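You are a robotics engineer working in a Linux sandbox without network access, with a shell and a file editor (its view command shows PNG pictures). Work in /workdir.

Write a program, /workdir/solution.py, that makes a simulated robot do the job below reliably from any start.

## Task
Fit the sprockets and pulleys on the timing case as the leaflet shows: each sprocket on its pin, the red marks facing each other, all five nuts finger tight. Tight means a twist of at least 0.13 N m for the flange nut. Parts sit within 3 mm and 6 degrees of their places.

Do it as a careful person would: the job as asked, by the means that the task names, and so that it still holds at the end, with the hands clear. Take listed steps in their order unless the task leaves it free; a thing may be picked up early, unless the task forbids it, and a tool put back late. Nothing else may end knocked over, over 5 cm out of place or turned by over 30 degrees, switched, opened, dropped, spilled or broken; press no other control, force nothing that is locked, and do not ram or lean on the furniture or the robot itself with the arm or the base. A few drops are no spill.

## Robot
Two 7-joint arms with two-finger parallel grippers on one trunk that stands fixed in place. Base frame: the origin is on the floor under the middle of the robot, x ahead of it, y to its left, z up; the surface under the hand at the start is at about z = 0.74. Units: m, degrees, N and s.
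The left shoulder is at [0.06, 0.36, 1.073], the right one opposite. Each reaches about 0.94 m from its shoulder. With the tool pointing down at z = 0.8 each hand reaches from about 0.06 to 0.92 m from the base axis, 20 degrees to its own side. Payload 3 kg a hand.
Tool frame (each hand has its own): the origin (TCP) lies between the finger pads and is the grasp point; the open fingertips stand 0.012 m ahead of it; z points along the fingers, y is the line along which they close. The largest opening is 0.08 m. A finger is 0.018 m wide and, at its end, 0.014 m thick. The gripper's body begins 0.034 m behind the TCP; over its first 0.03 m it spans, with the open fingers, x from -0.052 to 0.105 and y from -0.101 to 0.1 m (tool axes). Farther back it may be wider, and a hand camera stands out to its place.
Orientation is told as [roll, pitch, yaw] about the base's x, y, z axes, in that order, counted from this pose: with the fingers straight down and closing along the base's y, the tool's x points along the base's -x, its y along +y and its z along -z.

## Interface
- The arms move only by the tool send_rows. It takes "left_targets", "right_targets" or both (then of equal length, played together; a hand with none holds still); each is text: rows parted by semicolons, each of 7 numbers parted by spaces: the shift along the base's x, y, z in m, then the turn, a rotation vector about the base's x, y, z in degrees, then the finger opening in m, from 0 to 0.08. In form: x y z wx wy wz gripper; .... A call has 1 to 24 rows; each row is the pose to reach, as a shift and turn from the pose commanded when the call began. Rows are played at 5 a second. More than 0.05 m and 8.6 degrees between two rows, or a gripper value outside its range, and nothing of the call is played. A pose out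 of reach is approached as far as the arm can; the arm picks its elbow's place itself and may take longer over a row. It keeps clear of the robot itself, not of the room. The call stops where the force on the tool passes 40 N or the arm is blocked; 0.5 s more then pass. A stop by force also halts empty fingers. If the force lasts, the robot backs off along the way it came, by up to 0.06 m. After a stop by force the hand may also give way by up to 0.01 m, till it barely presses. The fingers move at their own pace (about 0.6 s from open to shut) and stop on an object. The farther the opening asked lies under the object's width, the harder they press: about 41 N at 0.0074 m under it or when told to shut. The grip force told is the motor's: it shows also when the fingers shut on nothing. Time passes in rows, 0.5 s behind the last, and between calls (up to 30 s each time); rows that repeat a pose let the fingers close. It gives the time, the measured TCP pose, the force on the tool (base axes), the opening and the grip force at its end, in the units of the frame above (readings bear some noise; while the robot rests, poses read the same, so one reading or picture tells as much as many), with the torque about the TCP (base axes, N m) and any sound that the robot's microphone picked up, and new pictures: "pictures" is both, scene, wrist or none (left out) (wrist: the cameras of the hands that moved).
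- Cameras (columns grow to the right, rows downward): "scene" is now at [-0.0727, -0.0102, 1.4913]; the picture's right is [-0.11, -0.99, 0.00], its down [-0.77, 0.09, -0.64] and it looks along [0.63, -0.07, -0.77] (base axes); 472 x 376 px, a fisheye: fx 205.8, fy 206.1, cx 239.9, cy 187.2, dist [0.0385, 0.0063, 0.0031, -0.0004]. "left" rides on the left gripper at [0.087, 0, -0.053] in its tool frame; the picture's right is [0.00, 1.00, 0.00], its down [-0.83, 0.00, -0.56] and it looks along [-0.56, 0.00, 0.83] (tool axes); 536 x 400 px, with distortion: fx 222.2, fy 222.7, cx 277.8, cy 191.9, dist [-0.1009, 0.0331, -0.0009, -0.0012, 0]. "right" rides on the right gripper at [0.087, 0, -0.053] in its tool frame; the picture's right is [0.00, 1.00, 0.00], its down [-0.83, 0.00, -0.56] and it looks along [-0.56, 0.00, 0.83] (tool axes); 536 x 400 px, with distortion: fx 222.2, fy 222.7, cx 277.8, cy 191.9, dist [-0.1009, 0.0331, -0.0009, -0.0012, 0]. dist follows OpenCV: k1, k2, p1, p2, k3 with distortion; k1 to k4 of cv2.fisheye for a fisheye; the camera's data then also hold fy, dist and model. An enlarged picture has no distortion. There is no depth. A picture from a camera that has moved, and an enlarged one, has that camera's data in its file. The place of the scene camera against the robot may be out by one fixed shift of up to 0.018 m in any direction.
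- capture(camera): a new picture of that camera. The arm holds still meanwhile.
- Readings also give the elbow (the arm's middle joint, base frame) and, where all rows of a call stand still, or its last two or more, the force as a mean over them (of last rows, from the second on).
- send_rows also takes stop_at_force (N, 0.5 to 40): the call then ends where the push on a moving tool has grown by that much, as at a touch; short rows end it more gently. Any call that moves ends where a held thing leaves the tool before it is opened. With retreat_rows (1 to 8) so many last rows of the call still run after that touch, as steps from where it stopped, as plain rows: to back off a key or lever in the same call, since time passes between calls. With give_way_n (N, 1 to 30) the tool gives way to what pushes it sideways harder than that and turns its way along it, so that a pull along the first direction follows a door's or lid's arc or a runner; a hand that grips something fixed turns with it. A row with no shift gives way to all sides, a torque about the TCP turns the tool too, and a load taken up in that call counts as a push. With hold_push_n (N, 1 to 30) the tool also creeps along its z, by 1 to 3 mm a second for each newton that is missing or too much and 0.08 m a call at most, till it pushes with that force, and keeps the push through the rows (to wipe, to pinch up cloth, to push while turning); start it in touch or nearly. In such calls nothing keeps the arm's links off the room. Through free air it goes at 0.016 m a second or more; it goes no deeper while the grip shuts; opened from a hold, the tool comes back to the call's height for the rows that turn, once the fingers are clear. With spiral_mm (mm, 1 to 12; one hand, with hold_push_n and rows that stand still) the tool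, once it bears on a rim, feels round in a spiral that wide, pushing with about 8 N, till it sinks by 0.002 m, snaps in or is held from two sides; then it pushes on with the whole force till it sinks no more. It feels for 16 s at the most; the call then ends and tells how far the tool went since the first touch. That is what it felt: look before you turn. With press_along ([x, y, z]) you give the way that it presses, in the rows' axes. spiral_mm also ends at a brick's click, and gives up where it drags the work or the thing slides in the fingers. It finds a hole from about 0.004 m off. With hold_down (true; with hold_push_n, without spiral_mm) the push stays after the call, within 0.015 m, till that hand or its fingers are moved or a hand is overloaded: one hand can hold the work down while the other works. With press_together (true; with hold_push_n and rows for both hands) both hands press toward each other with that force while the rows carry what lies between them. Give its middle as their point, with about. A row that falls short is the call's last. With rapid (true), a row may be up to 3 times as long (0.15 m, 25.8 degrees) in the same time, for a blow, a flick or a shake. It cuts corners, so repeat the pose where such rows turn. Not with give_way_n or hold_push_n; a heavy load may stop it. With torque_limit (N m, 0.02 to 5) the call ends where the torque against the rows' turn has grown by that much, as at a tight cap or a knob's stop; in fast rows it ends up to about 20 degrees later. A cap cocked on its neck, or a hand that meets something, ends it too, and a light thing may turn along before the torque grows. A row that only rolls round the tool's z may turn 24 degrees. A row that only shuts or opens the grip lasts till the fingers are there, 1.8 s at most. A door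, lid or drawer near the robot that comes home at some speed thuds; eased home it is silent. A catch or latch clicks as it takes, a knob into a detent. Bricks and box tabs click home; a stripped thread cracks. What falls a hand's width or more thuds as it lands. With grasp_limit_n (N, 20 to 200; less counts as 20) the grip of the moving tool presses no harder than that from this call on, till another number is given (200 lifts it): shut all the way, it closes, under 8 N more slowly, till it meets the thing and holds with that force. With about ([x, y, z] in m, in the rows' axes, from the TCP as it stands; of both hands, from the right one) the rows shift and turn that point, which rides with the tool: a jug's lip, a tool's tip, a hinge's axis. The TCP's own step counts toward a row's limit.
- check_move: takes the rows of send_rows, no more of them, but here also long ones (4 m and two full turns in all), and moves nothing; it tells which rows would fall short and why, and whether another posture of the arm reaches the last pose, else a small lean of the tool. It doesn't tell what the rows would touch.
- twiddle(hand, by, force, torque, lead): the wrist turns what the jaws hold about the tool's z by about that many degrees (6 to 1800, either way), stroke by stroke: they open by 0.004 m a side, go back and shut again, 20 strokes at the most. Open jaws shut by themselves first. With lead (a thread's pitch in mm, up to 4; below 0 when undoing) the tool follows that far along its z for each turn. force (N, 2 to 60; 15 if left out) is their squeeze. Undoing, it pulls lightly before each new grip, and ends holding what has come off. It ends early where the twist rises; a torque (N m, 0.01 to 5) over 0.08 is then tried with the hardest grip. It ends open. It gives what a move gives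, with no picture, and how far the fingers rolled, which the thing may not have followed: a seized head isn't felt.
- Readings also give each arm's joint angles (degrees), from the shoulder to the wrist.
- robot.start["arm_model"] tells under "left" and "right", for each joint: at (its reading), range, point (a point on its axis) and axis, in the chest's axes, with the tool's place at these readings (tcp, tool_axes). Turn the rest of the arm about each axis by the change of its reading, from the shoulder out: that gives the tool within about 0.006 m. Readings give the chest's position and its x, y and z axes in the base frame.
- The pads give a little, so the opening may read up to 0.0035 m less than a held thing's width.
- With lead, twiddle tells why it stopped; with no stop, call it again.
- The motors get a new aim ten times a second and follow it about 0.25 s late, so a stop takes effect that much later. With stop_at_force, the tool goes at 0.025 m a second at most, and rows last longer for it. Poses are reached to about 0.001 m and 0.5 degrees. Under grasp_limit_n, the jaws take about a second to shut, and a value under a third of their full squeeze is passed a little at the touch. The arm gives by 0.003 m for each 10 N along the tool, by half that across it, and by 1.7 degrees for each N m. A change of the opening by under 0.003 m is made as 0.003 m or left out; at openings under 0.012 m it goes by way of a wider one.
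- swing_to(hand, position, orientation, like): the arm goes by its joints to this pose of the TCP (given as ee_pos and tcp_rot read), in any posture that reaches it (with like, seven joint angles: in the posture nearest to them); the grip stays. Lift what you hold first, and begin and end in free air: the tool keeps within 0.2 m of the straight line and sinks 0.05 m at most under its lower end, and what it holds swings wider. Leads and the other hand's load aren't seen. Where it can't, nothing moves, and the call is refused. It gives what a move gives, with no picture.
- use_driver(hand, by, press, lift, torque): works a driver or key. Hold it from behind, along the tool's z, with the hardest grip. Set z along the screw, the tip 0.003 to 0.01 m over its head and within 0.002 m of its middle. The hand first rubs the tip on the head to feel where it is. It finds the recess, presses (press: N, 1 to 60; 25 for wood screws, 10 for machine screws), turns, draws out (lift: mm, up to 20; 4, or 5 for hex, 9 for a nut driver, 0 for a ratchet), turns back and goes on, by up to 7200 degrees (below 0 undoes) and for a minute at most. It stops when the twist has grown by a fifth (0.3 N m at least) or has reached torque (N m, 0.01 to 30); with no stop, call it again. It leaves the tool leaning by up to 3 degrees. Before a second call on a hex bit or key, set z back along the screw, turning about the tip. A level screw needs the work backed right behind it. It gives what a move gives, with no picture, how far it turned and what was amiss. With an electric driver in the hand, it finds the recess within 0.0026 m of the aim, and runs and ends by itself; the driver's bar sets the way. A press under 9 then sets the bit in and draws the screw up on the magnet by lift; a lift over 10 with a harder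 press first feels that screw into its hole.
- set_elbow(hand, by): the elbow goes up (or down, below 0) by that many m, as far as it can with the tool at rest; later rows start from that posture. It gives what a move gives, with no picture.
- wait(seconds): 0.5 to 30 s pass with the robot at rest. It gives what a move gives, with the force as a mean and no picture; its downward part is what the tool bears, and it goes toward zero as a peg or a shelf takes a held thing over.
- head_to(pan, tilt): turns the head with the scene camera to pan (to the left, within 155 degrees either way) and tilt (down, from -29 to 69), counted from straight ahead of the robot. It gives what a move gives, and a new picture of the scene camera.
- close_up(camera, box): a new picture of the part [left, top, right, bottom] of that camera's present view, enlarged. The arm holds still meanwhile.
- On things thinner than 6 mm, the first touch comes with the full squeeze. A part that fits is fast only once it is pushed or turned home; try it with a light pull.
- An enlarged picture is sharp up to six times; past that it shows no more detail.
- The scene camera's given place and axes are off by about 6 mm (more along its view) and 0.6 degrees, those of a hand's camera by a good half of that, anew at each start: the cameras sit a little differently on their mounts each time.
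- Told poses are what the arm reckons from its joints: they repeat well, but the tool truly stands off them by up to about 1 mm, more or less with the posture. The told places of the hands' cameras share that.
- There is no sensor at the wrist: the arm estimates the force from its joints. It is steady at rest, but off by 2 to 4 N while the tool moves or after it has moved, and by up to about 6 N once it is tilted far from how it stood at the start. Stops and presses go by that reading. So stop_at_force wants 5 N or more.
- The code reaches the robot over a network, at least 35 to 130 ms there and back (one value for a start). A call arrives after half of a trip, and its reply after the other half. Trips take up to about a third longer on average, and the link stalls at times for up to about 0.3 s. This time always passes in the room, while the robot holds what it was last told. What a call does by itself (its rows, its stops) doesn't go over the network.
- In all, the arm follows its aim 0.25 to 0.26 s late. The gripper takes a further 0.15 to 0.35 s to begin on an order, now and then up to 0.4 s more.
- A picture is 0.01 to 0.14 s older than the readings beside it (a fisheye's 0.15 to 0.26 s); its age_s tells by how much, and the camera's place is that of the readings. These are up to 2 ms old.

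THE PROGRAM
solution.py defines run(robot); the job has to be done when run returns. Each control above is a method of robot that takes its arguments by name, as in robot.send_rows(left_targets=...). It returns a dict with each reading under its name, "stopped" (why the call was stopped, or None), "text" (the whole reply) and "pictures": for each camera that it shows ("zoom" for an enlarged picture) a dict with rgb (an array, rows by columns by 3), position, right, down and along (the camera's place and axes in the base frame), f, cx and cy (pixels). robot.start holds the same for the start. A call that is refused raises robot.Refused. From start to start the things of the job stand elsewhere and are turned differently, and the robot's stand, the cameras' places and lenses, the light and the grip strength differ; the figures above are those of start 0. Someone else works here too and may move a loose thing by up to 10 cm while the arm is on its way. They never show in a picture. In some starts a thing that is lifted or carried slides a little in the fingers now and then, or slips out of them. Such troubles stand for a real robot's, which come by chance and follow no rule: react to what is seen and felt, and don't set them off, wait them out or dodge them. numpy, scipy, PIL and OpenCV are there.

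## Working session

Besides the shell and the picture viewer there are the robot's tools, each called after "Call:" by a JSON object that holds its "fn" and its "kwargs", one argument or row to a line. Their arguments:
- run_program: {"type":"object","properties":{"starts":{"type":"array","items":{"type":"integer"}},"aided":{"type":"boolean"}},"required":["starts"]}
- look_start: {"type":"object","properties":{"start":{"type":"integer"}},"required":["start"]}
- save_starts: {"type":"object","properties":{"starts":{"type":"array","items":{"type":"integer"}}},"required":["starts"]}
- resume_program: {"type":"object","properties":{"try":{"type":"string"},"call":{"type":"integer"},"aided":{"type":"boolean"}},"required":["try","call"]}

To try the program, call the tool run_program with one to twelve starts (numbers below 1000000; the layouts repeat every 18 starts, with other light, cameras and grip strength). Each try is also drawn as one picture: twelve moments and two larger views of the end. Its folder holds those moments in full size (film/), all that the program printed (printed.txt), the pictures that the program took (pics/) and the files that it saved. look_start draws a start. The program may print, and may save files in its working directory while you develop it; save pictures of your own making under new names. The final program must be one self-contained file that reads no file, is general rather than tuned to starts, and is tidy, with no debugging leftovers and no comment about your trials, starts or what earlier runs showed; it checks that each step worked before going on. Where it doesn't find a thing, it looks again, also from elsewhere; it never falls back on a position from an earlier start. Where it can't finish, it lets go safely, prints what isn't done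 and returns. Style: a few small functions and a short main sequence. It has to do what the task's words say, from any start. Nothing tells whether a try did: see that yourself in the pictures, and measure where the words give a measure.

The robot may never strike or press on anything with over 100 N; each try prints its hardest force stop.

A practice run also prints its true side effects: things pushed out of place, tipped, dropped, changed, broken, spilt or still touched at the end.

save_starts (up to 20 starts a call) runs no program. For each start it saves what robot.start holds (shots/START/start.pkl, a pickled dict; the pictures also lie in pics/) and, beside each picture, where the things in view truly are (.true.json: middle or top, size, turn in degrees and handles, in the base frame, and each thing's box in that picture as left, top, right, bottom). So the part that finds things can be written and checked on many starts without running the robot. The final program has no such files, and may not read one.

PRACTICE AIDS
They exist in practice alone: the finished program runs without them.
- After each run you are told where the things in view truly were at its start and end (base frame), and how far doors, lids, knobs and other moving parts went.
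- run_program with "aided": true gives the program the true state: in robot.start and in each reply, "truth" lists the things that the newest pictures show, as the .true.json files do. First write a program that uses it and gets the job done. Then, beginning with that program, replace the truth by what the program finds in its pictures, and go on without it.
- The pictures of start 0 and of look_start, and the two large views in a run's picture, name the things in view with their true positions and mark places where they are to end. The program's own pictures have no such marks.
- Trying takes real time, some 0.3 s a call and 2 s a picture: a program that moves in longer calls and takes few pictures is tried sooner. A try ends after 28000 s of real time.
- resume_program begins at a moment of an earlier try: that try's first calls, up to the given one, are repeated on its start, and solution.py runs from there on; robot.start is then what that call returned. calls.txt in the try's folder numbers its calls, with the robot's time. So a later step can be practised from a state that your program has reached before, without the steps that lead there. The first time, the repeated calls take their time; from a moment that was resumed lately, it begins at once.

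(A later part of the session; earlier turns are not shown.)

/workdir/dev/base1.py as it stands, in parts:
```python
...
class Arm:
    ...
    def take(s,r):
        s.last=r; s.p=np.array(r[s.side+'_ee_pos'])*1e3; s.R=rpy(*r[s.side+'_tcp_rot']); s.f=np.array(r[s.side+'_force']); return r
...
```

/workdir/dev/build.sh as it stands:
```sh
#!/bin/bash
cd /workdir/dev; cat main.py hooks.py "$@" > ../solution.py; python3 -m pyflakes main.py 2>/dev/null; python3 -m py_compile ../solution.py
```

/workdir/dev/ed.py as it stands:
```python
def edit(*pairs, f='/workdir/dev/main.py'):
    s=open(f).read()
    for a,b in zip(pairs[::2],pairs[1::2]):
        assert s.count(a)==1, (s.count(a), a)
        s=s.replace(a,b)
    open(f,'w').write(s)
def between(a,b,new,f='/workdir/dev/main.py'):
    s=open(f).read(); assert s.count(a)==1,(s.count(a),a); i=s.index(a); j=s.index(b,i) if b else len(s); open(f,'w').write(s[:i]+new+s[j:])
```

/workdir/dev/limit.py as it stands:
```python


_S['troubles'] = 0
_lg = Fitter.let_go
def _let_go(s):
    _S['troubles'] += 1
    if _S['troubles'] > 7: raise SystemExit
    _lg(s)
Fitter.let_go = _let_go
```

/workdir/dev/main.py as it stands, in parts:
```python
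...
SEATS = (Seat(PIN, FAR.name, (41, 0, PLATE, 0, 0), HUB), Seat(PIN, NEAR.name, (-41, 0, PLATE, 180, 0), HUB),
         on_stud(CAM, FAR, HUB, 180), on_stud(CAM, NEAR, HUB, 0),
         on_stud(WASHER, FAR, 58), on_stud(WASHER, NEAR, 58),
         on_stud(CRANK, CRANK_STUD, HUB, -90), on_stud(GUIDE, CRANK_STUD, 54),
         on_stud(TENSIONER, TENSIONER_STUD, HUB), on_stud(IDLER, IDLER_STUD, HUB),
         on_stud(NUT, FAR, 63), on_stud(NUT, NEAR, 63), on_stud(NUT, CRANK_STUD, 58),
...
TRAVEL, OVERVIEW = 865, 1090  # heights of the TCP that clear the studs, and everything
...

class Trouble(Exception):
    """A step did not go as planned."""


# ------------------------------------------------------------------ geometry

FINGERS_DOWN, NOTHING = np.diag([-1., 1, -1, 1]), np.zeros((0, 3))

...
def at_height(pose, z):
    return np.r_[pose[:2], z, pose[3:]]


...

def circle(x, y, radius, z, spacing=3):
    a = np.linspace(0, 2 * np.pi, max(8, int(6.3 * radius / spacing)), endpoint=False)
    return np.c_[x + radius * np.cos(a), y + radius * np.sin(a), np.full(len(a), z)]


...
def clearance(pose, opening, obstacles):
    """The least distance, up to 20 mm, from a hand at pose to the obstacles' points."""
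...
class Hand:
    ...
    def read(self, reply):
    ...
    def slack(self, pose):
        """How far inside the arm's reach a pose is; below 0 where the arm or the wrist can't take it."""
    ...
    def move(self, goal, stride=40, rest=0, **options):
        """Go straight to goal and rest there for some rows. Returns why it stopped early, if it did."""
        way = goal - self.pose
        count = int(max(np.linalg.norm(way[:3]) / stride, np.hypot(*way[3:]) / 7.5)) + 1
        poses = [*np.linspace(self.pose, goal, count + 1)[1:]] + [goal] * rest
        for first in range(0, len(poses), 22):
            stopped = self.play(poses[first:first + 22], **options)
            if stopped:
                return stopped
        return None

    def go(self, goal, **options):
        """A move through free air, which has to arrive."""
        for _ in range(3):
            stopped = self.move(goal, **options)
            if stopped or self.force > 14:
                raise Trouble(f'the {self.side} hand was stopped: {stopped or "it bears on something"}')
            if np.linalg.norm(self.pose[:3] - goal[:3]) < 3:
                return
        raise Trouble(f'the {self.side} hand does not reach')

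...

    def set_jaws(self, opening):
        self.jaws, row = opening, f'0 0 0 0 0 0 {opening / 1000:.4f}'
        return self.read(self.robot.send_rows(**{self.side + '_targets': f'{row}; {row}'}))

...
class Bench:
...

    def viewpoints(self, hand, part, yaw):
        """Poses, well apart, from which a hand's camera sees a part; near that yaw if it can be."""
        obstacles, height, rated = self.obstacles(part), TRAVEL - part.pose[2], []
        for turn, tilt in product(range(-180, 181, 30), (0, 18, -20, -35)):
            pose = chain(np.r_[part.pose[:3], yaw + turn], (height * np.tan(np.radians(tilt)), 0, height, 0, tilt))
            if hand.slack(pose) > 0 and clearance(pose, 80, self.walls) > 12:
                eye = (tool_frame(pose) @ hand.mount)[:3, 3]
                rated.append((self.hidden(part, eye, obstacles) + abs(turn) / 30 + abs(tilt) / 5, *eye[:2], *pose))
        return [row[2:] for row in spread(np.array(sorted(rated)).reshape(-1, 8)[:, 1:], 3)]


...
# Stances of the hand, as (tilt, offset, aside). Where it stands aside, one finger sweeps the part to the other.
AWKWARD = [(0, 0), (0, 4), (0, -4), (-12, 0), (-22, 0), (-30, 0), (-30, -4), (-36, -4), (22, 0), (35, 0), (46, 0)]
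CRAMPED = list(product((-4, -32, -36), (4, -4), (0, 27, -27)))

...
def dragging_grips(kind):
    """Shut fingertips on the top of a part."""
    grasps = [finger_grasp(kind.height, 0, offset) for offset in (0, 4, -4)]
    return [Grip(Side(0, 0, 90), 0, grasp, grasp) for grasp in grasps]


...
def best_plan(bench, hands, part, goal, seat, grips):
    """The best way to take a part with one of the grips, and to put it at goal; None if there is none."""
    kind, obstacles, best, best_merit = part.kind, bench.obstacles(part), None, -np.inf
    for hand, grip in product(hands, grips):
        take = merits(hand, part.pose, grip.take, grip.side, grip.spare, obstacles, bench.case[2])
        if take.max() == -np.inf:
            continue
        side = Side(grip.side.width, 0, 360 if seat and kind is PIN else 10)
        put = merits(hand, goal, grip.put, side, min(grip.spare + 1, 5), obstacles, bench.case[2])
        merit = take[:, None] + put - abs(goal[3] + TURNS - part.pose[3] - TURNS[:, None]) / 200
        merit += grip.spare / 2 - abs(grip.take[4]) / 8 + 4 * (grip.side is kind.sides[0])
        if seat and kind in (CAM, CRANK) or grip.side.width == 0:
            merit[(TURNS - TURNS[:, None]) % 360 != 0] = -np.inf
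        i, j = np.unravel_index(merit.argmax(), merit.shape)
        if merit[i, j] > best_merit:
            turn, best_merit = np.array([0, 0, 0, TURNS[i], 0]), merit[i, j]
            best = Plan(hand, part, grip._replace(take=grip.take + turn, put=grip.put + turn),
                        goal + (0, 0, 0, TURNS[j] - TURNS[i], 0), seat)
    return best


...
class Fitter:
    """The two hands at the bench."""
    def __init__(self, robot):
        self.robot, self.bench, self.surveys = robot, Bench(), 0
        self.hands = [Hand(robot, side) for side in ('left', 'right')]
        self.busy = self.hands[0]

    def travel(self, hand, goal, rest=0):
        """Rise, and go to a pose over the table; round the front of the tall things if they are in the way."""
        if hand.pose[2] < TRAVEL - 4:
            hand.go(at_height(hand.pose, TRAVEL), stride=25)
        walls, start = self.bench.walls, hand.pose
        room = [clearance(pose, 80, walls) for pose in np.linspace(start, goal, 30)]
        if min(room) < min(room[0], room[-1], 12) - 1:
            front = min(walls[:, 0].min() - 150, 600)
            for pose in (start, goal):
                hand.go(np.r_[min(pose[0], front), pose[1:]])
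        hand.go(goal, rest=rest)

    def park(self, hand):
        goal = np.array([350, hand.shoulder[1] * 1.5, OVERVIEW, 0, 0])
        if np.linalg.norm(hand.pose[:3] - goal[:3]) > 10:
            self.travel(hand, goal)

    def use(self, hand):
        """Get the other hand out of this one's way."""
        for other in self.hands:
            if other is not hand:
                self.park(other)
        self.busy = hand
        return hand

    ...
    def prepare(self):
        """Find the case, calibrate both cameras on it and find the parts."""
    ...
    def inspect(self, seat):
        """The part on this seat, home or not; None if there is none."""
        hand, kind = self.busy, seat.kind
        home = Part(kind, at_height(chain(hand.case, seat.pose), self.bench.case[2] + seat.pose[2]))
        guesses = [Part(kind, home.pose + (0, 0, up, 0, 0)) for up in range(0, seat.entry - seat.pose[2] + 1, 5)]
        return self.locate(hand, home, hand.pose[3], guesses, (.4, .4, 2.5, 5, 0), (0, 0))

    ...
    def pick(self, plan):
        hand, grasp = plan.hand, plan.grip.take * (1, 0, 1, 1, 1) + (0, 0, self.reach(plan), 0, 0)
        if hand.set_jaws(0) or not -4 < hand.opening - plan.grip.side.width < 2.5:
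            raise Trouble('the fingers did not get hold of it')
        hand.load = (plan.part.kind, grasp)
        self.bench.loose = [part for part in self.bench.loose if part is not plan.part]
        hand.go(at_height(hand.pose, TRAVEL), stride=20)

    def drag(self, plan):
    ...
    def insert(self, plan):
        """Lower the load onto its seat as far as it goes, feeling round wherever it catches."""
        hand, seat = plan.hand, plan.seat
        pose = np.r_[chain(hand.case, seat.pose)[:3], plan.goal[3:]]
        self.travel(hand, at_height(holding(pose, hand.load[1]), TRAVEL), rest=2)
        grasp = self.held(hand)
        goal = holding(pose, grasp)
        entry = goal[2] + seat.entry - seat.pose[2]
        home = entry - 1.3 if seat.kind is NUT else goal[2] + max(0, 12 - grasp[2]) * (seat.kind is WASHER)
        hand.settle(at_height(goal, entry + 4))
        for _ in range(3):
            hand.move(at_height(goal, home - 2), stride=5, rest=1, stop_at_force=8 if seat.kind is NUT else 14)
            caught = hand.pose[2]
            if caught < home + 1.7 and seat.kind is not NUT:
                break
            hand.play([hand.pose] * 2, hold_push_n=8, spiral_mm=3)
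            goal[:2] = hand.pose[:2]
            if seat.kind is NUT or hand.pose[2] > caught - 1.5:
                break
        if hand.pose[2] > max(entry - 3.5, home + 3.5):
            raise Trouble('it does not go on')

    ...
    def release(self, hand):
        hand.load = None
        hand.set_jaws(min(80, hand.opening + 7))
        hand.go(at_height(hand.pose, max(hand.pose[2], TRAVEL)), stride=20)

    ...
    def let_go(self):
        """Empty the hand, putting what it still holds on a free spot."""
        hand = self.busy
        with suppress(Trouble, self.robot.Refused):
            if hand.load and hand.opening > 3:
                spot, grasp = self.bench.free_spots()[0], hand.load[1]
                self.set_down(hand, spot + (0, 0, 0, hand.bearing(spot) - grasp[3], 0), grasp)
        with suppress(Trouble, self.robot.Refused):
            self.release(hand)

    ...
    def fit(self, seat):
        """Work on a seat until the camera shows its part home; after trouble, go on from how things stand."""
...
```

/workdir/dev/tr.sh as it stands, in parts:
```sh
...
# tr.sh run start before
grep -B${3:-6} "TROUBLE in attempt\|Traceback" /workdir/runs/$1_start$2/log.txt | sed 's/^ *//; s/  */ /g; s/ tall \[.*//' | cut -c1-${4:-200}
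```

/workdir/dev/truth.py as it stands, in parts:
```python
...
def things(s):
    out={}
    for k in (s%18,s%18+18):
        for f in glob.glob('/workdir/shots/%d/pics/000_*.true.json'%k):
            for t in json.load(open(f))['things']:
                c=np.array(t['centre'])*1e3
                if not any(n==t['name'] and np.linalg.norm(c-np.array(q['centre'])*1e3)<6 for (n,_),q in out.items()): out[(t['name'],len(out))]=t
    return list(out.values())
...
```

```bash
cd /workdir; ls runs/020_start6 | head -30; ls runs/020_start6/film | head -20; grep -v "^ *[0-9.]* *[0-9]* c[0-9]* *send" runs/020_start6/log.txt | cut -c1-220 | head -70; cat dev/truth.py dev/ov.py
```

```text
calls.txt
film
film.png
log.txt
o020.jpg
o021.jpg
o022.jpg
o023.jpg
o024.jpg
o025.jpg
o026.jpg
o027.jpg
o028.jpg
o029.jpg
o030.jpg
o031.jpg
o040.jpg
o041.jpg
o042.jpg
o043.jpg
o044.jpg
o045.jpg
o046.jpg
o047.jpg
o048.jpg
o049.jpg
o050.jpg
o051.jpg
o052.jpg
o053.jpg
00_0s.png
01_31s.png
02_68s.png
03_107s.png
04_134s.png
05_176s.png
06_251s.png
07_318s.png
08_400s.png
09_498s.png
10_734s.png
11_844s.png
   49.4    60 c33     align v008 place 12 [658.72  62.92 739.02   0.12   0.     2.86  -0.46  -4.74  -0.02  -0.12   0.1 ] d [ 1.97  0.17 -0.98 -0.88  0.  ] share 0.78
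   73.4    88 c46     align v014 place 12 [660.45  63.2  741.13   0.08   0.    -0.66   2.66   1.21  -0.15   0.08   0.1 ] d [ 3.69  0.44  1.13 -0.92  0.  ] share 0.83
   73.4   108 c46   FIND_PARTS cam s(712,240) cam s(509,147) idler(678,-551) tensi(579,-220) belt (847,-342) sproc(685,385) sproc(684,329) crank(580,-328) flang(799,-69) flang(604,-447) flang(539,-84) flang(779,-156) fla
   96.0   136 c50     seen v020 drive 90 [688.28 128.6  741.13  -1.19   0.  ] d [-2.29 -0.49  0.  ] share 0.46 {'0@741': 0.2, '0@757': 0.22, '90@741': 0.46, '90@757': 0.45}
   96.0   138 c50     seen v020,v021 drive 90 [687.98 128.77 741.13  -0.07   0.  ] d [-2.6  -0.32  0.  ] share 0.39 {'0@741': 0.18, '0@757': 0.26, '90@741': 0.39, '90@757': 0.24}
   96.0   138 c50   LOCATE True
  101.5   144 c52     seen v022 drive 0 [383.36 184.98 741.13  -0.     0.  ] d [0.67 0.29 0.  ] share 0.86 {'0@741': 0.86, '90@741': 0.36}
  101.5   144 c52   LOCATE True
  101.5   144 c52   CHOOSE drive pin->far cam lie 0 [383.36 184.98 741.13  -0.     0.  ] left (8, 9) take [ -3.    0.   25.5 -30.    0. ] put [-3.  25.5  0. ] goal [700.59  63.13 756.07  30.1    0.  ] direct True
  110.1   151 c57         truth drive pin [383. 185. 850.] 156.0 tilt 0
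  112.9   155 c58         truth drive pin [701.  63. 850.] -172.0 tilt 0
  112.9   156 c59     align v023 in_hand 1 [ -2.84   0.09  25.4  -30.    -0.57] d [ 0.16  0.09  0.02  0.   -0.57] share 0.67
  112.9   156 c59     align v023 in_hand 1 [ -5.38  -0.01  28.7  -30.     1.08] d [-2.38 -0.01 -0.68  0.    1.08] share 0.44
  112.9   156 c59     align v023 in_hand 1 [ -2.96   0.08  33.59 -30.     0.06] d [0.04 0.08 0.22 0.   0.06] share 0.29
  114.7   158 c60         truth drive pin [701.  63. 784.] -172.0 tilt 0
  116.3   160 c61         truth drive pin [701.  63. 768.] -172.0 tilt 0
  119.9   162 c63   ATTEMPT drive pin->far cam
  121.8   165 c65     seen v024 drive 0 [701.51  62.82 757.6    0.08   0.  ] d [ 0.06 -0.44  0.47] share 0.76 {'0@757': 0.76, '0@762': 0.72, '0@767': 0.56}
  121.8   165 c65   LOCATE True
  121.8   165 c65   IS_HOME True [ 0.06 -0.44  0.47 -0.    0.  ]
  130.7   174 c69     seen v025 drive 90 [688.11 128.72 741.13   0.1    0.  ] d [ 0.13 -0.05  0.  ] share 0.45 {'0@741': 0.33, '0@757': 0.3, '90@741': 0.45, '90@757': 0.44}
  130.7   176 c69     seen v025,v026 drive 90 [688.14 128.73 741.13   0.62   0.  ] d [ 0.16 -0.03  0.  ] share 0.50 {'0@741': 0.16, '0@757': 0.16, '90@741': 0.5, '90@757': 0.33}
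  130.7   176 c69   LOCATE True
  130.7   177 c69   TROUBLE in choose none can be gripped where it is
  130.7   177 c69   TROUBLE in attempt none can be gripped where it is
  137.4   182 c73     seen v027 drive 0 [619.6   63.29 757.05 180.08   0.  ] d [ 0.15  0.14 -0.08] share 0.62 {'0@757': 0.62, '0@762': 0.5, '0@767': 0.46}
  137.4   182 c73   LOCATE True
  137.4   182 c73   IS_HOME True [ 0.15  0.14 -0.08  0.    0.  ]
  141.1   185 c75     seen v028 cam s 0 [711.25 241.2  741.13 267.54   0.  ] d [-0.35  1.01  0.  ] share 0.82 {'0@741': 0.82}
  141.1   185 c75   LOCATE True
  141.1   186 c75   CHOOSE cam sprocket->far cam lie 0 [711.25 241.2  741.13 267.54   0.  ] left (46, 9) take [   0.     0.    27.5 -210.     0. ] put [ 0.  27.5  0. ] goal [716.59  63.16 768.07 180.1    0.  ] direct Tru
  145.3   189 c77         truth cam sprocket [620. 202. 755.] -92.0 tilt 0
  148.9   192 c79   TROUBLE in attempt the fingers did not get hold of it
  158.9   202 c85     seen v029 cam s 0 [717.4   63.22 767.36 183.46   0.  ] d [-0.05 -0.05 -1.76] share 0.17 {'0@769': 0.17, '0@774': 0.13, '0@779': 0.09, '0@784': 0.07, '0@789': 0.1, '0@794': 0.04, '0@799': 0.1, '0@804
  164.8   210 c87     seen v029,v030 cam s 0 [717.36  63.18 767.49 183.89   0.  ] d [-0.09 -0.09 -1.64] share 0.17 {'0@769': 0.17, '0@774': 0.15, '0@779': 0.08, '0@784': 0.08, '0@789': 0.07, '0@794': 0.08, '0@799': 0.11,
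  164.8   213 c87     seen v030,v031 cam s 0 [717.45  63.28 767.39 184.51   0.  ] d [-0.    0.   -1.73] share 0.15 {'0@769': 0.15, '0@774': 0.11, '0@779': 0.1, '0@784': 0.07, '0@789': 0.09, '0@794': 0.08, '0@799': 0.11, 
  164.8   213 c87   LOCATE False
  189.9   247 c104  FIND_PARTS cam s(618,202) cam s(509,146) idler(678,-550) tensi(579,-220) belt (848,-342) sproc(685,330) sproc(686,386) crank(580,-327) flang(799,-68) flang(540,-84) flang(605,-446) flang(705,-277) fla
  205.6   259 c107    seen v040 cam s 0 [620.58 202.29 741.13 267.32   0.  ] d [ 2.32 -0.01  0.  ] share 0.88 {'0@741': 0.88}
  205.6   259 c107  LOCATE True
  205.6   260 c107  CHOOSE cam sprocket->far cam lie 0 [620.58 202.29 741.13 267.32   0.  ] left (46, 9) take [   0.     0.    27.5 -210.     0. ] put [ 0.  27.5  0. ] goal [716.59  63.16 768.07 180.1    0.  ] direct Tru
  213.6   267 c112        truth cam sprocket [621. 201. 755.] -92.0 tilt 0
  215.2   271 c113        truth cam sprocket [621. 202. 850.] -92.0 tilt 1
  218.6   278 c114        truth cam sprocket [717.  63. 850.] -179.0 tilt 1
  218.6   278 c115        truth cam sprocket [718.  63. 850.] -179.0 tilt 1
  218.6   279 c115    align v041 in_hand 5 [  -0.13    0.09   28.62 -209.11    0.09] d [-0.13  0.09  0.45  0.89  0.09] share 0.76
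  218.6   279 c115    align v041 in_hand 5 [  -1.63   -0.02   31.69 -210.4    -0.31] d [-1.63 -0.02 -0.48 -0.4  -0.31] share 0.40
  218.6   279 c115    align v041 in_hand 5 [  -0.36    0.01   36.13 -209.94    0.15] d [-0.36  0.01 -0.04  0.06  0.15] share 0.16
  220.3   281 c116        truth cam sprocket [717.  63. 832.] -178.0 tilt 0
  223.3   286 c117        truth cam sprocket [717.  63. 783.] -178.0 tilt 0
  226.3   290 c119  ATTEMPT cam sprocket->far cam
  227.7   294 c121    seen v042 cam s 0 [718.07  63.16 768.87 180.81   0.  ] d [ 0.62 -0.12 -5.26] share 0.88 {'0@769': 0.88, '0@774': 0.88, '0@779': 0.39, '0@784': 0.22, '0@789': 0.22, '0@794': 0.19, '0@799': 0.14, '0@8
  227.7   294 c121  LOCATE True
  227.7   294 c121  IS_HOME True [ 0.62 -0.12 -0.26  0.74  0.  ]
  232.1   298 c123    seen v043 cam s 0 [508.89 146.88 741.13 213.24   0.  ] d [0.33 0.47 0.  ] share 0.85 {'0@741': 0.85}
  232.1   298 c123  LOCATE True
  232.1   298 c123  CHOOSE cam sprocket->near cam lie 0 [508.89 146.88 741.13 213.24   0.  ] left (46, 9) take [   0.     0.    27.5 -380.     0. ] put [ 0.  27.5  0. ] goal [602.59  62.96 768.07 360.1    0.  ] direct Tr
  246.3   311 c130        truth cam sprocket [508. 147. 852.] -146.0 tilt 0
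  251.3   318 c131        truth cam sprocket [604.  62. 852.] 1.0 tilt 0
  251.3   319 c132    align v044 in_hand 5 [  -1.35    0.19   27.47 -381.01    0.3 ] d [-1.35  0.19 -0.11 -1.01  0.3 ] share 0.79
  251.3   319 c132    align v044 in_hand 5 [  -0.3     0.04   31.54 -379.97    0.06] d [-0.3   0.04 -0.03  0.03  0.06] share 0.43
  251.3   319 c132    align v044 in_hand 5 [   0.33   -0.03   35.75 -379.67   -0.14] d [ 0.33 -0.03  0.18  0.33 -0.14] share 0.22
  253.0   321 c133        truth cam sprocket [603.  63. 832.] 0.0 tilt 0
  258.7   328 c136        truth cam sprocket [603.  63. 783.] 0.0 tilt 0
  262.1   332 c138  ATTEMPT cam sprocket->near cam
  263.4   336 c140    seen v045 cam s 0 [603.99  63.42 768.8    1.59   0.  ] d [ 0.54  0.3  -0.32] share 0.85 {'0@769': 0.85, '0@774': 0.85, '0@779': 0.42, '0@784': 0.25, '0@789': 0.24, '0@794': 0.15, '0@799': 0.17, '0@8
  263.4   336 c140  LOCATE True
  263.4   336 c140  IS_HOME True [ 0.54  0.3  -0.32  1.52  0.  ]
  268.0   341 c142    seen v046 sproc 0 [684.82 329.4  755.13   0.02   0.  ] d [ 0.28 -0.12  0.  ] share 0.90 {'0@755': 0.9, '0@741': 0.41}
  268.0   341 c142  LOCATE True
import json,numpy as np,glob
def things(s):
    out={}
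    for k in (s%18,s%18+18):
        for f in glob.glob('/workdir/shots/%d/pics/000_*.true.json'%k):
            for t in json.load(open(f))['things']:
                c=np.array(t['centre'])*1e3
                if not any(n==t['name'] and np.linalg.norm(c-np.array(q['centre'])*1e3)<6 for (n,_),q in out.items()): out[(t['name'],len(out))]=t
    return list(out.values())
if __name__=='__main__':
    for s in range(18):
        T=things(s); print(s,len(T),' '.join('%s(%d,%d)'%(t['name'].split()[0][:3]+t['name'].split()[-1][:1],t['centre'][0]*1e3,t['centre'][1]*1e3) for t in T))
import sys,cv2,numpy as np
# usage: ov.py cols scale run_start:n ...
cols=int(sys.argv[1]); sc=float(sys.argv[2]); ims=[]
for a in sys.argv[3:]:
    r,s,ns=a.split(':')
    for n in ns.split(','):
        im=cv2.imread('/workdir/runs/%s_start%s/o%03d.jpg'%(r,s,int(n))); im=cv2.resize(im,(int(1072*sc),int(800*sc)),interpolation=cv2.INTER_AREA)
        cv2.putText(im,s+':'+n,(5,25),0,0.8,(0,255,255),2); ims.append(im)
while len(ims)%cols: ims.append(ims[0]*0)
cv2.imwrite('/workdir/pics/t.png',np.vstack([np.hstack(ims[i:i+cols]) for i in range(0,len(ims),cols)]))
```

Call:
{"fn": "look_start", "kwargs": {
  "start": 6
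}}

```text
clock: 0.0
left_ee_pos: [0.631, 0.2236, 1.0188]
left_tcp_rot: [0.0, 0.1, 0.0]
left_force: [0.0, 0.0, 0.0]
left_torque: [0.0, 0.0, 0.0]
left_opening: 0.08
left_grasp_force: 0.1
left_joint angles: [8.8, 9.6, 4.8, 114.2, -1.0, 56.3, 14.1]
left_elbow: [0.1909, 0.3332, 1.3709]
right_ee_pos: [0.6084, -0.305, 1.0641]
right_tcp_rot: [0.0, 0.0, 0.0]
right_force: [0.0, 0.0, 0.0]
right_torque: [0.0, 0.0, 0.0]
right_opening: 0.08
right_grasp_force: 0.0
right_joint angles: [4.9, 1.0, 0.8, 118.3, 0.0, 60.7, 5.8]
right_elbow: [0.148, -0.351, 1.387]
chest position: [0.0001, 0.0002, 1.0728]
chest axes: [[1.0, -0.0002, 0.0], [0.0002, 1.0, 0.0], [0.0, 0.0, 1.0]]
head pan, tilt: [-13.2, 45.1]
pictures: runs/021_start6/pics/000_scene.png, runs/021_start6/pics/000_right.png, runs/021_start6/pics/000_left.png
```

View /workdir/runs/021_start6/pics/000_left.png

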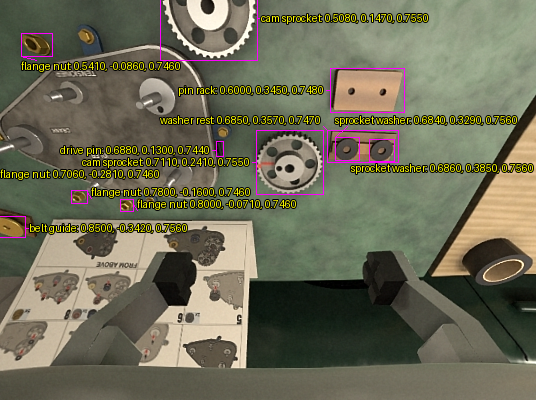

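```bash
cd /workdir/dev; python3 ov.py 2 0.6 020:6:20,21,26,27; python3 truth.py; python3 - <<'E'
from truth import *
for t in things(6):
    if 'pin' in t['name'] or 'leaf' in t['name'] or 'case' in t['name']: print(t)
E
```

```text
0 16 drip(781,140) cams(530,130) sprw(718,338) drip(671,192) cams(846,302) sprw(722,283) cras(700,-605) belg(936,-398) idlp(565,-293) tenp(812,-184) flan(746,-351) flan(649,-434) flan(765,-528) flan(843,-382) flan(637,-347) pinr(650,295)
1 16 drip(620,517) cams(440,337) sprw(642,384) drip(732,48) cams(672,198) sprw(664,333) cras(449,-454) belg(681,-448) idlp(581,-348) tenp(386,-36) flan(718,-564) flan(694,-146) flan(772,-302) flan(653,-263) flan(462,-79) pinr(550,345)
2 17 drip(761,415) cams(450,204) sprw(627,440) drip(710,371) cams(680,278) sprw(633,385) cras(737,-500) belg(767,-370) idlp(673,-152) tenp(599,-281) flan(453,76) flan(441,-420) flan(392,-40) flan(840,-211) flan(537,-465) pinr(550,395) guir(767,-370)
3 17 drip(360,149) cams(471,382) sprw(642,523) drip(807,420) cams(642,353) sprw(635,467) cras(593,-225) belg(782,-233) idlp(700,-4) tenp(418,70) flan(589,-109) flan(448,-97) flan(514,-292) flan(486,23) flan(706,-168) pinr(550,495) wasr(639,495)
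4 16 drip(734,350) cams(515,155) sprw(676,416) drip(790,154) cams(840,337) sprw(681,360) cras(597,-283) belg(773,-345) idlp(716,-222) tenp(458,-89) flan(766,-515) flan(706,-427) flan(891,-335) flan(605,-369) flan(546,-363) pinr(600,345)
5 17 drip(447,73) cams(529,220) sprw(668,382) drip(655,166) cams(809,388) sprw(657,327) cras(544,-201) belg(706,-422) idlp(673,-283) tenp(682,-198) flan(454,-124) flan(415,-373) flan(619,-506) flan(806,-336) flan(807,-239) guir(706,-422) timl(871,20)
6 17 drip(688,130) cams(508,147) sprw(686,385) cams(711,241) sprw(684,329) cras(582,-327) belg(850,-342) idlp(679,-551) tenp(581,-220) flan(541,-86) flan(608,-451) flan(780,-160) flan(706,-281) flan(800,-71) pinr(600,345) wasr(685,357) drip(383,185)
7 17 drip(644,418) cams(380,97) sprw(645,325) drip(545,184) cams(752,306) sprw(646,269) cras(394,-374) belg(713,-273) idlp(811,-289) tenp(634,-384) flan(464,-68) flan(550,-179) flan(633,-280) flan(619,-472) flan(431,-310) guir(713,-273) wasr(646,297)
8 16 drip(608,493) cams(445,121) sprw(768,308) drip(747,126) cams(601,214) sprw(743,257) cras(644,-412) belg(676,-288) idlp(709,-182) tenp(560,-419) flan(390,-381) flan(817,-426) flan(765,-400) flan(410,-50) flan(554,-507) guir(676,-288)
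9 16 drip(631,492) cams(454,238) sprw(764,424) drip(673,450) cams(625,325) sprw(775,369) cras(496,-6) belg(728,-246) idlp(544,-367) tenp(705,-71) flan(912,-261) flan(470,-191) flan(637,-172) flan(445,-137) flan(469,-83) pinr(550,445)
10 17 drip(806,434) cams(475,218) sprw(725,487) drip(555,350) cams(660,324) sprw(746,435) cras(526,-220) belg(744,-279) idlp(460,-23) tenp(639,-462) flan(785,20) flan(530,-25) flan(611,-202) flan(739,-145) pinr(600,445) guir(744,-279) flan(453,-235)
11 17 drip(658,360) cams(357,281) sprw(668,508) drip(751,254) cams(577,313) sprw(687,456) cras(529,-63) belg(715,-250) idlp(620,-226) tenp(383,-133) flan(410,-29) flan(546,-284) flan(748,-349) flan(651,-145) flan(908,-189) guir(715,-250) timl(879,63)
12 16 drip(549,345) cams(484,127) sprw(774,192) drip(901,263) cams(660,127) sprw(773,136) cras(578,-330) belg(784,-491) idlp(498,-224) tenp(920,-421) flan(723,-363) flan(699,-308) flan(768,-377) flan(700,-595) flan(595,-426) pinr(600,245)
13 16 drip(528,113) cams(428,239) sprw(681,402) drip(555,268) cams(806,421) sprw(684,346) cras(618,-118) belg(779,-284) idlp(697,-406) tenp(436,-243) flan(868,-176) flan(488,-25) flan(665,-179) flan(649,-275) flan(789,-170) wasr(682,374)
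14 16 drip(583,292) cams(428,187) sprw(790,488) drip(548,363) cams(720,277) sprw(776,434) cras(535,-408) belg(833,-286) idlp(694,-444) tenp(740,-138) flan(628,-276) flan(750,-219) flan(515,-320) flan(589,-86) flan(729,-285) pinr(600,445)
15 16 drip(616,442) cams(497,219) sprw(674,390) drip(807,90) cams(798,263) sprw(679,334) cras(773,-284) belg(882,-381) idlp(565,-260) tenp(655,-505) flan(609,-187) flan(710,-433) flan(656,-392) flan(497,-146) flan(611,-359) pinr(600,345)
16 17 drip(690,276) cams(477,299) sprw(688,516) drip(445,438) cams(789,378) sprw(676,461) cras(497,-209) belg(753,-185) idlp(766,-63) tenp(471,-38) flan(554,-103) flan(813,-416) flan(749,-315) flan(654,-203) flan(675,-403) pinr(600,445) wasr(682,488)
17 16 drip(612,426) cams(473,224) sprw(745,414) drip(740,533) cams(700,227) sprw(739,359) cras(631,-221) belg(729,-386) idlp(543,-353) tenp(912,-291) flan(689,-158) flan(492,-91) flan(724,-494) flan(731,2) flan(610,-312) guir(729,-386)
{'name': 'drive pin', 'centre': [0.688, 0.13, 0.744], 'size': [0.008, 0.008, 0.024], 'yaw': 93.0, 'tilt': 90, 'foot_top_z': [0.739, 0.749]}
{'name': 'pin rack', 'centre': [0.6, 0.345, 0.748], 'size': [0.088, 0.052, 0.016], 'yaw': -90.0, 'tilt': 0, 'foot_top_z': [0.74, 0.756], 'box': [129, 207, 148, 222]}
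{'name': 'drive pin', 'centre': [0.383, 0.185, 0.752], 'size': [0.008, 0.008, 0.024], 'yaw': 152.0, 'tilt': 0, 'foot_top_z': [0.74, 0.764]}
```

View /workdir/pics/t.png

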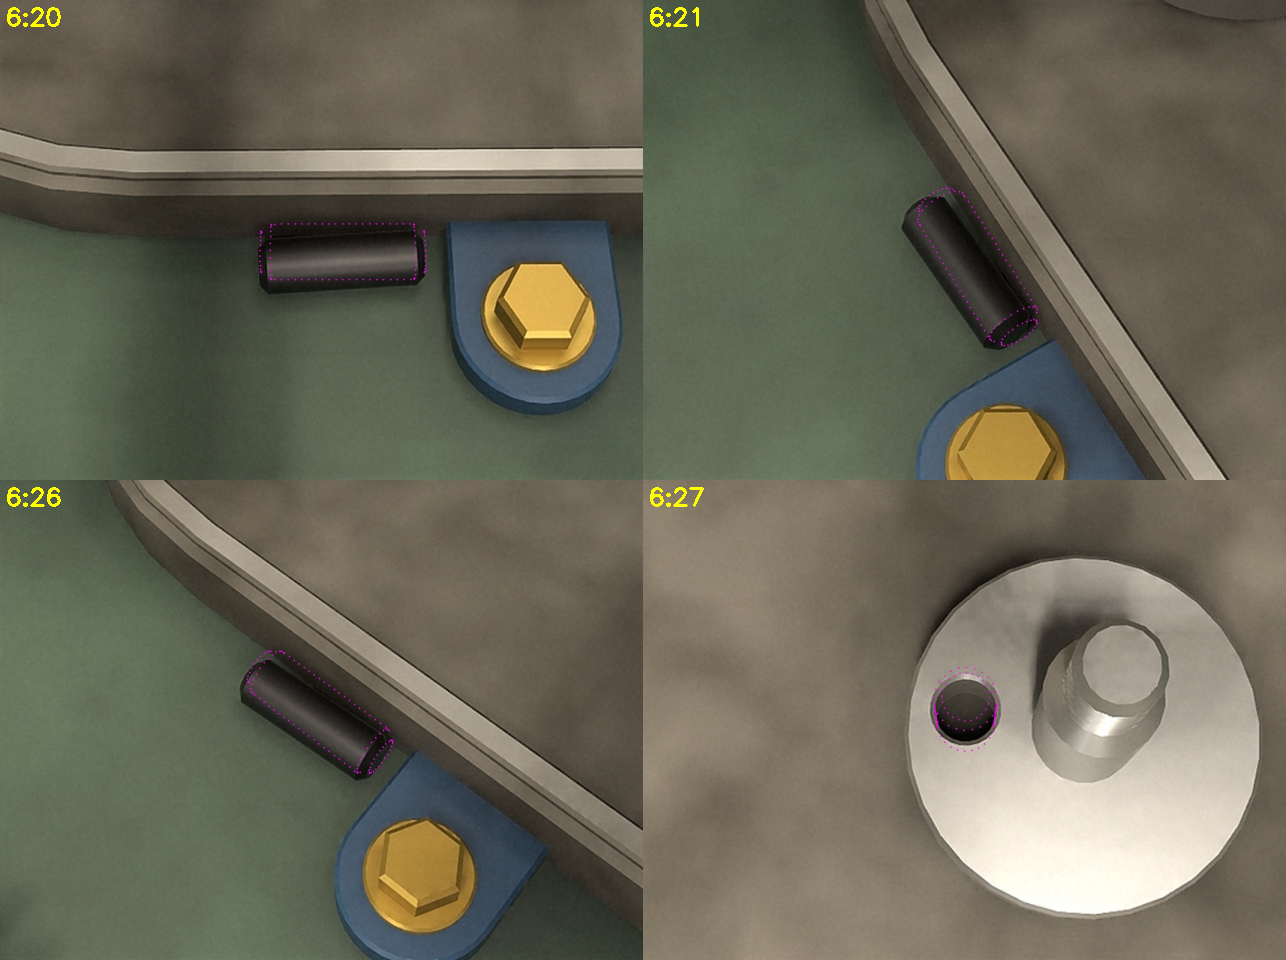

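```bash
cd /workdir; for s in 11 10 1 2; do echo == $s; grep -n "twid" runs/020_start$s/log.txt | tail -3 | cut -c1-420 | sed 's/  */ /g'; n=$(grep -n "twid" runs/020_start$s/log.txt | tail -1 | cut -d: -f1); sed -n "$((n+1)),$((n+9))p" runs/020_start$s/log.txt | sed 's/  */ /g' | cut -c1-170; done
```

```text
== 11
521: 661.4 816 c335 twid r 1 [676.2 32.6 817.9] [0.3, -0.5, -80.6] F [1.3, 0.9, 2.1] T -0.12 g26.1 {'hand': 'right', 'by': 1080, 'force': 45, 'torque': 0.3, 'lead': 1.5} ['fingers rolled: 1010.0', 'strokes: 7']
523: 722.3 885 c336 twid r 1 [676.2 32.6 815. ] [-0.5, -0.8, -81.5] F [0.9, 1.2, 2.5] T 0.01 g26.1 {'hand': 'right', 'by': 1080, 'force': 45, 'torque': 0.3, 'lead': 1.5} ['fingers rolled: 900.0', 'strokes: 6']
525: 756.6 925 c337 twid r 1 [676.3 33.1 813.6] [0.1, 0.8, 84.1] F [-0.8, 0.3, 1.3] T -0.02 g26.5 {'hand': 'right', 'by': 1080, 'force': 45, 'torque': 0.3, 'lead': 1.5} STOP the twist at the wrist rose to the torque asked for ['fingers rolled: 235.0', 'strokes: 4']
 756.6 925 c337 truth flange nut [676. 33. 801.] -120.0 tilt 0
 757.9 927 c338 send r 2 [676.3 33.1 813.6] [0.1, 0.7, 84.4] F [-0.7, 0.0, 1.5] T 0.14 g16.8 
 758.9 928 c339 send r 2 [676.3 33.2 813.6] [0.1, 0.7, 82.1] F [-0.5, -0.1, 1.3] T 0.35 g16.8 
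 758.9 928 c339 RESISTS True
 760.0 929 c340 send r 2 [676.2 33.3 813.6] [0.0, 0.7, 81.3] F [-0.8, -0.7, 1.5] T -0.03 g23.8 
 761.1 930 c341 send r 3 [676.1 33. 864.8] [0.0, 0.7, 81.3] F [-1.3, 1.5, 0.6] T -0.04 g23.8 
 761.1 930 c341 ATTEMPT flange nut->idler
 762.5 932 c342 send r 4 [676.3 32.8 865.3] [0.2, 0.2, 81.3] F [-1.6, 1.9, 1.1] T -0.04 g23.8 
 762.5 933 c343 seen v067 flang 0 [676.85 33.32 794.08 0.67 0. ] d [-0.1 0.07 0.5 ] share 0.68 {'0@794': 0.68, '0@799': 0.3, '0@804': 0.19}
== 10
543: 723.9 888 c361 twid r 1 [724.7 34.9 815.4] [0.2, -0.4, -70.5] F [-2.8, 1.2, 1.3] T 0.12 g26.5 {'hand': 'right', 'by': 1080, 'force': 45, 'torque': 0.3, 'lead': 1.5} ['fingers rolled: 1000.0', 'strokes: 7']
545: 785.1 958 c362 twid r 1 [725.2 33.9 810.6] [-0.3, -0.6, -81.3] F [-1.4, -0.1, 3.7] T 0.1 g26.5 {'hand': 'right', 'by': 1080, 'force': 45, 'torque': 0.3, 'lead': 1.5} ['fingers rolled: 910.0', 'strokes: 6']
547: 843.4 1010 c363 twid r 1 [724.8 33.6 809.6] [0.1, -0.2, -174.9] F [-1.9, -0.1, 1.6] T 0.11 g26.8 {'hand': 'right', 'by': 1080, 'force': 45, 'torque': 0.3, 'lead': 1.5} STOP the twist at the wrist rose to the torque asked for ['fingers rolled: 424.0', 'strokes: 7']
 843.4 1010 c363 truth flange nut [726. 33. 801.] 120.0 tilt 0
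 844.7 1012 c364 send r 2 [724.8 33.6 809.7] [0.1, -0.2, -174.9] F [-2.0, -0.1, 1.6] T 0.12 g18.7 
 845.7 1013 c365 send r 2 [724.7 33.7 809.7] [0.1, -0.2, -177.7] F [-0.8, 2.3, 2.5] T 0.24 g18.7 
 846.6 1014 c366 send r 2 [724.7 33.7 809.7] [0.1, -0.2, 179.5] F [-0.4, 2.4, 2.1] T 0.17 g18.7 
 847.6 1015 c367 send r 2 [724.6 33.7 809.7] [0.1, -0.2, 176.7] F [-2.4, -0.6, 2.4] T 0.14 g18.7 
 848.5 1016 c368 send r 2 [724.5 33.7 809.7] [0.1, -0.2, 173.8] F [-1.3, 0.9, 2.8] T 0.1 g18.7 
 849.5 1017 c369 send r 2 [724.5 33.9 809.7] [0.1, -0.2, 170.7] F [-0.3, 1.2, 2.1] T 0.02 g18.5 
 850.5 1018 c370 send r 2 [724.5 33.9 809.7] [0.1, -0.2, 167.5] F [-1.3, 1.0, 2.5] T -0.03 g18.2 
 851.4 1019 c371 send r 2 [724.5 33.9 809.7] [0.1, -0.2, 164.3] F [-1.0, -0.6, 2.9] T -0.03 g18.2 
== 1
527: 704.2 875 c335 twid r 1 [676. -67. 814.5] [-0.3, -0.8, -100.8] F [0.3, -1.7, -1.8] T -0.05 g26.3 {'hand': 'right', 'by': 1080, 'force': 45, 'torque': 0.3, 'lead': 1.5} ['fingers rolled: 1020.0', 'strokes: 7']
529: 764.4 948 c336 twid r 1 [675.9 -66.9 812. ] [-0.8, -0.7, -101.9] F [-0.6, -1.5, -1.8] T -0.04 g26.3 {'hand': 'right', 'by': 1080, 'force': 45, 'torque': 0.3, 'lead': 1.5} ['fingers rolled: 900.0', 'strokes: 6']
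531: 798.2 982 c337 twid r 1 [676. -67.2 810.3] [0.5, 0.7, 76.3] F [0.9, 0.2, -0.9] T -0.07 g26.8 {'hand': 'right', 'by': 1080, 'force': 45, 'torque': 0.3, 'lead': 1.5} STOP the twist at the wrist rose to the torque asked for ['fingers rolled: 235.0', 'strokes: 4']
 798.2 982 c337 truth flange nut [676. -67. 801.] -130.0 tilt 0
 799.4 983 c338 send r 2 [675.9 -67.2 810.3] [0.5, 0.7, 76.6] F [0.9, 0.3, -0.9] T 0.12 g16.6 
 800.5 984 c339 send r 2 [675.9 -67.1 810.3] [0.1, 0.5, 74.7] F [0.7, -0.3, -0.9] T 0.44 g16.9 
 800.5 984 c339 RESISTS True
 801.7 985 c340 send r 2 [675.9 -67.1 810.3] [0.1, 0.5, 73.6] F [-0.4, 0.4, -0.4] T -0.04 g23.9 
 802.9 986 c341 send r 3 [675.7 -67. 865.6] [0.1, 0.5, 73.6] F [1.9, -0.4, -2.8] T -0.24 g23.9 
 802.9 986 c341 ATTEMPT flange nut->idler
 804.3 987 c342 send r 4 [675. -67.8 865. ] [0.3, 0.0, 73.6] F [1.2, -0.7, -1.0] T -0.19 g23.9 
 804.3 988 c343 seen v068 flang 0 [674.82 -67.73 793.79 51.31 0. ] d [-0.14 -0.02 0.74] share 0.71 {'0@793': 0.71, '0@798': 0.33, '0@803': 0.19}
== 2
548: 712.7 837 c364 twid r 1 [675.7 -15.7 815.9] [0.7, -0.5, -91.0] F [0.8, -0.6, 0.7] T -0.01 g26.4 {'hand': 'right', 'by': 1080, 'force': 45, 'torque': 0.3, 'lead': 1.5} ['fingers rolled: 1020.0', 'strokes: 7']
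550: 773.5 908 c365 twid r 1 [675.8 -16.7 812.2] [-0.3, -0.9, -91.8] F [1.6, 0.2, 1.0] T -0.07 g26.4 {'hand': 'right', 'by': 1080, 'force': 45, 'torque': 0.3, 'lead': 1.5} ['fingers rolled: 900.0', 'strokes: 6']
552: 821.5 956 c366 twid r 1 [675.5 -16.5 811. ] [-0.2, 0.4, 28.6] F [0.9, 0.1, 0.5] T -0.05 g26.7 {'hand': 'right', 'by': 1080, 'force': 45, 'torque': 0.3, 'lead': 1.5} STOP the twist at the wrist rose to the torque asked for ['fingers rolled: 336.0', 'strokes: 6']
 821.5 956 c366 truth flange nut [676. -17. 801.] -119.0 tilt 0
 822.7 958 c367 send r 2 [675.5 -16.5 811. ] [-0.2, 0.4, 28.8] F [1.0, 0.0, 0.5] T 0.02 g16.5 
 823.6 959 c368 send r 2 [675.4 -16.5 811. ] [-0.2, 0.5, 26.4] F [1.6, 0.2, 0.5] T 0.4 g16.8 
 823.6 959 c368 RESISTS True
 824.8 960 c369 send r 2 [675.4 -16.5 811. ] [-0.2, 0.5, 25.9] F [1.2, 0.7, 0.7] T -0.02 g24.0 
 825.9 960 c370 send r 3 [675.1 -16.9 863.9] [-0.2, 0.5, 25.9] F [1.8, -0.1, 0.3] T -0.07 g24.0 
 825.9 960 c370 ATTEMPT flange nut->idler
 827.3 961 c371 send r 4 [675.9 -17.3 865.3] [0.2, 0.1, 25.9] F [1.4, 0.2, 0.7] T -0.07 g24.0 
 827.3 962 c372 seen v082 flang 0 [676.31 -17.48 794.11 0.03 0. ] d [ 0.1 -0.35 0.08] share 0.55 {'0@794': 0.55, '0@799': 0.27, '0@804': 0.14}
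```

```bash
cd /workdir/dev; cp main.py main_v2.py; python3 - <<'E'
from ed import *
edit('''def circle(x, y, radius, z, spacing=3):''','''def steps(start, goal, stride):
    """Poses along the straight way from start to goal, at most stride and 7.5 degrees apart."""
    way = goal - start
    count = int(max(np.linalg.norm(way[:3]) / stride, np.hypot(*way[3:]) / 7.5)) + 1
    return [*np.linspace(start, goal, count + 1)[1:]]


def circle(x, y, radius, z, spacing=3):''',
'''        way = goal - self.pose
        count = int(max(np.linalg.norm(way[:3]) / stride, np.hypot(*way[3:]) / 7.5)) + 1
        poses = [*np.linspace(self.pose, goal, count + 1)[1:]] + [goal] * rest
''','''        poses = steps(self.pose, goal, stride) + [goal] * rest
''',
'''class Trouble(Exception):
    """A step did not go as planned."""
''','''class Trouble(Exception):
    """A step did not go as planned."""


class OutOfReach(Trouble):
    """An arm fell short of a pose."""
''',
"raise Trouble(f'the {self.side} hand does not reach')","raise OutOfReach(f'the {self.side} hand does not reach')",
'''    def set_jaws(self, opening):''','''    def swing(self, goal):
        """Go to goal by the joints, into a posture like that at the start."""
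        self.read(self.robot.swing_to(hand=self.side, position=list(goal[:3] / 1000), orientation=[0, goal[4], goal[3]],
                                      like=list(self.robot.start[self.side + '_joint angles'])))
        self.aim = self.tool

    def set_jaws(self, opening):''',
"(0, 18, -20, -35)","(0, -20, -35)",
'''    def viewpoints(self, hand, part, yaw):''','''    def route(self, hand, goal):
        """Waypoints to goal that keep within the arm's reach, and go round the front of the tall things."""
        start, front = hand.pose, self.walls[:, 0].min(initial=750) - 150
        room = min(clearance(start, 80, self.walls), clearance(goal, 80, self.walls), 12) - 1

        def faults(stops):
            poses = [pose for a, b in zip([start] + stops, stops + [goal]) for pose in steps(a, b, 25)]
            return sum((hand.slack(pose) < 0) + 5 * (clearance(pose, 80, self.walls) < room) for pose in poses)

        routes = ([], [np.r_[start[:3], goal[3:]]], [np.r_[goal[:3], start[3:]]],
                  [np.r_[min(pose[0], front), pose[1:4], 0] for pose in (start, goal)])
        return min(routes, key=faults) if faults([]) else []

    def viewpoints(self, hand, part, yaw):''',
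'''AWKWARD = [(0, 0), (0, 4), (0, -4), (-12, 0), (-22, 0), (-30, 0), (-30, -4), (-36, -4), (22, 0), (35, 0), (46, 0)]
''','''OFFSETS = (0, 4, -4, 6.5, -6.5)
AWKWARD = [*product((0,), OFFSETS), *product((-12, -22, -30, 22, 35, 46), (0,)), (-30, -4), (-36, -4)]
''',
"for offset in (0, 4, -4)]","for offset in OFFSETS]",
'''        merit += grip.spare / 2 - abs(grip.take[4]) / 8 + 4 * (grip.side is kind.sides[0])
''','''        merit += grip.spare / 2 - abs(grip.take) @ (1 / 4, 1 / 10, 0, 0, 1 / 8) + 4 * (grip.side is kind.sides[0])
''',
'''        self.busy = self.hands[0]
''','''        self.busy, self.approached = self.hands[0], None
''',
'''        hand, seat = plan.hand, plan.seat
        pose = np.r_''','''        hand, seat = plan.hand, plan.seat
        self.approached = seat
        pose = np.r_''',
'''        """The part on this seat, home or not; None if there is none."""
''','''        """The part on this seat, home or not; None if there is none."""
        if seat is not self.approached:
            return None
''',
'''        hand.set_jaws(0)
        for _ in range(20):
            if hand.move(hand.pose - sixth / 20, rest=1) or hand.twist > 0.25:
                break
        return hand.twist > 0.25
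''','''        enough = hand.twist + 0.25
        hand.set_jaws(0)
        for _ in range(20):
            if hand.move(hand.pose - sixth / 20, rest=1) or hand.twist > enough:
                break
        return hand.twist > enough
''',
'''        with suppress(Trouble, self.robot.Refused):
            self.release(hand)
''','''        with suppress(Trouble, self.robot.Refused):
            self.release(hand)
            self.park(hand)
''')
between('''    def travel(self, hand, goal, rest=0):''','''    def use(self, hand):''','''    def travel(self, hand, goal, rest=0):
        """Rise, and go to a pose over the table."""
        if hand.pose[2] < TRAVEL - 4:
            hand.go(at_height(hand.pose, TRAVEL), stride=25)
        for stop in self.bench.route(hand, goal):
            hand.move(stop)
        hand.go(goal, rest=rest)

    def park(self, hand):
        goal = np.array([350, hand.shoulder[1] * 1.5, OVERVIEW, 0, 0])
        try:
            if np.linalg.norm(hand.pose[:3] - goal[:3]) > 10:
                self.travel(hand, goal)
        except OutOfReach:
            hand.swing(goal)

''')
edit("            hand.move(stop)\n","            hand.go(stop)\n")
E
python3 -m pyflakes main.py; python3 off1.py 6 2>&1 | cut -c1-900
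```

```text
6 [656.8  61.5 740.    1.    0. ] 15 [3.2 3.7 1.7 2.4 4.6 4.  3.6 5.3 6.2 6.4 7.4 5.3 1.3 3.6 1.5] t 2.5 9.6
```

```bash
cd /workdir/dev; cat > upto2.py <<'E'


def experiment(robot):
    fitter = Fitter(robot)
    fitter.prepare()
    for seat in SEATS[:2]:
        fitter.fit(seat)
E
./build.sh limit.py upto2.py
```

```text
(no output)
```

Call:
{"fn": "run_program", "kwargs": {
  "starts": [6],
  "aided": true
}}

```text
start 6: the program ran to its end; ended at 308 s after 155 calls; force stops 0; side effects: none; picture: runs/022_start6/film.png
truly, at the start (base frame, m): drive pin middle [0.688, 0.13, 0.744], turned 93.0 degrees; cam sprocket middle [0.508, 0.147, 0.755], turned -146.0 degrees; sprocket washer middle [0.686, 0.385, 0.756], turned -92.0 degrees; cam sprocket middle [0.711, 0.241, 0.755], turned -91.0 degrees; sprocket washer middle [0.684, 0.329, 0.756], turned -92.0 degrees; crank sprocket middle [0.582, -0.327, 0.753], turned 123.0 degrees; belt guide middle [0.85, -0.342, 0.756], turned -115.0 degrees; idler pulley middle [0.679, -0.551, 0.753], turned 164.0 degrees; tensioner pulley middle [0.581, -0.22, 0.753], turned 100.0 degrees; flange nut middle [0.541, -0.086, 0.746], turned -138.0 degrees; flange nut middle [0.608, -0.451, 0.746], turned -157.0 degrees; flange nut middle [0.78, -0.16, 0.746], turned -86.0 degrees; flange nut middle [0.706, -0.281, 0.746], turned 107.0 degrees; flange nut middle [0.8, -0.071, 0.746], turned 7.0 degrees; pin rack middle [0.6, 0.345, 0.748], turned -90.0 degrees; washer rest middle [0.685, 0.357, 0.747], turned -92.0 degrees
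truly, at the end (base frame, m): drive pin middle [0.619, 0.063, 0.768], turned 81.0 degrees; cam sprocket middle [0.508, 0.147, 0.755], turned -146.0 degrees; sprocket washer middle [0.686, 0.385, 0.756], turned -92.0 degrees; drive pin middle [0.701, 0.063, 0.768], turned -173.0 degrees; cam sprocket middle [0.711, 0.241, 0.755], turned -91.0 degrees; sprocket washer middle [0.684, 0.329, 0.756], turned -92.0 degrees; belt guide middle [0.85, -0.342, 0.756], turned -115.0 degrees; idler pulley middle [0.679, -0.551, 0.753], turned 164.0 degrees; tensioner pulley middle [0.581, -0.22, 0.753], turned 100.0 degrees; flange nut middle [0.541, -0.086, 0.746], turned -138.0 degrees; flange nut middle [0.78, -0.16, 0.746], turned -86.0 degrees; flange nut middle [0.706, -0.281, 0.746], turned 107.0 degrees; flange nut middle [0.8, -0.071, 0.746], turned 7.0 degrees; pin rack middle [0.6, 0.345, 0.748], turned -90.0 degrees; washer rest middle [0.685, 0.357, 0.747], turned -92.0 degrees; timing leaflet middle [0.935, -0.039, 0.873], turned -90.0 degrees
drive pin at the far cam stud: the left hand was stopped: stopped in row 16 (left hand): the held thing left the tool; the commanded pose is now the measured one
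```

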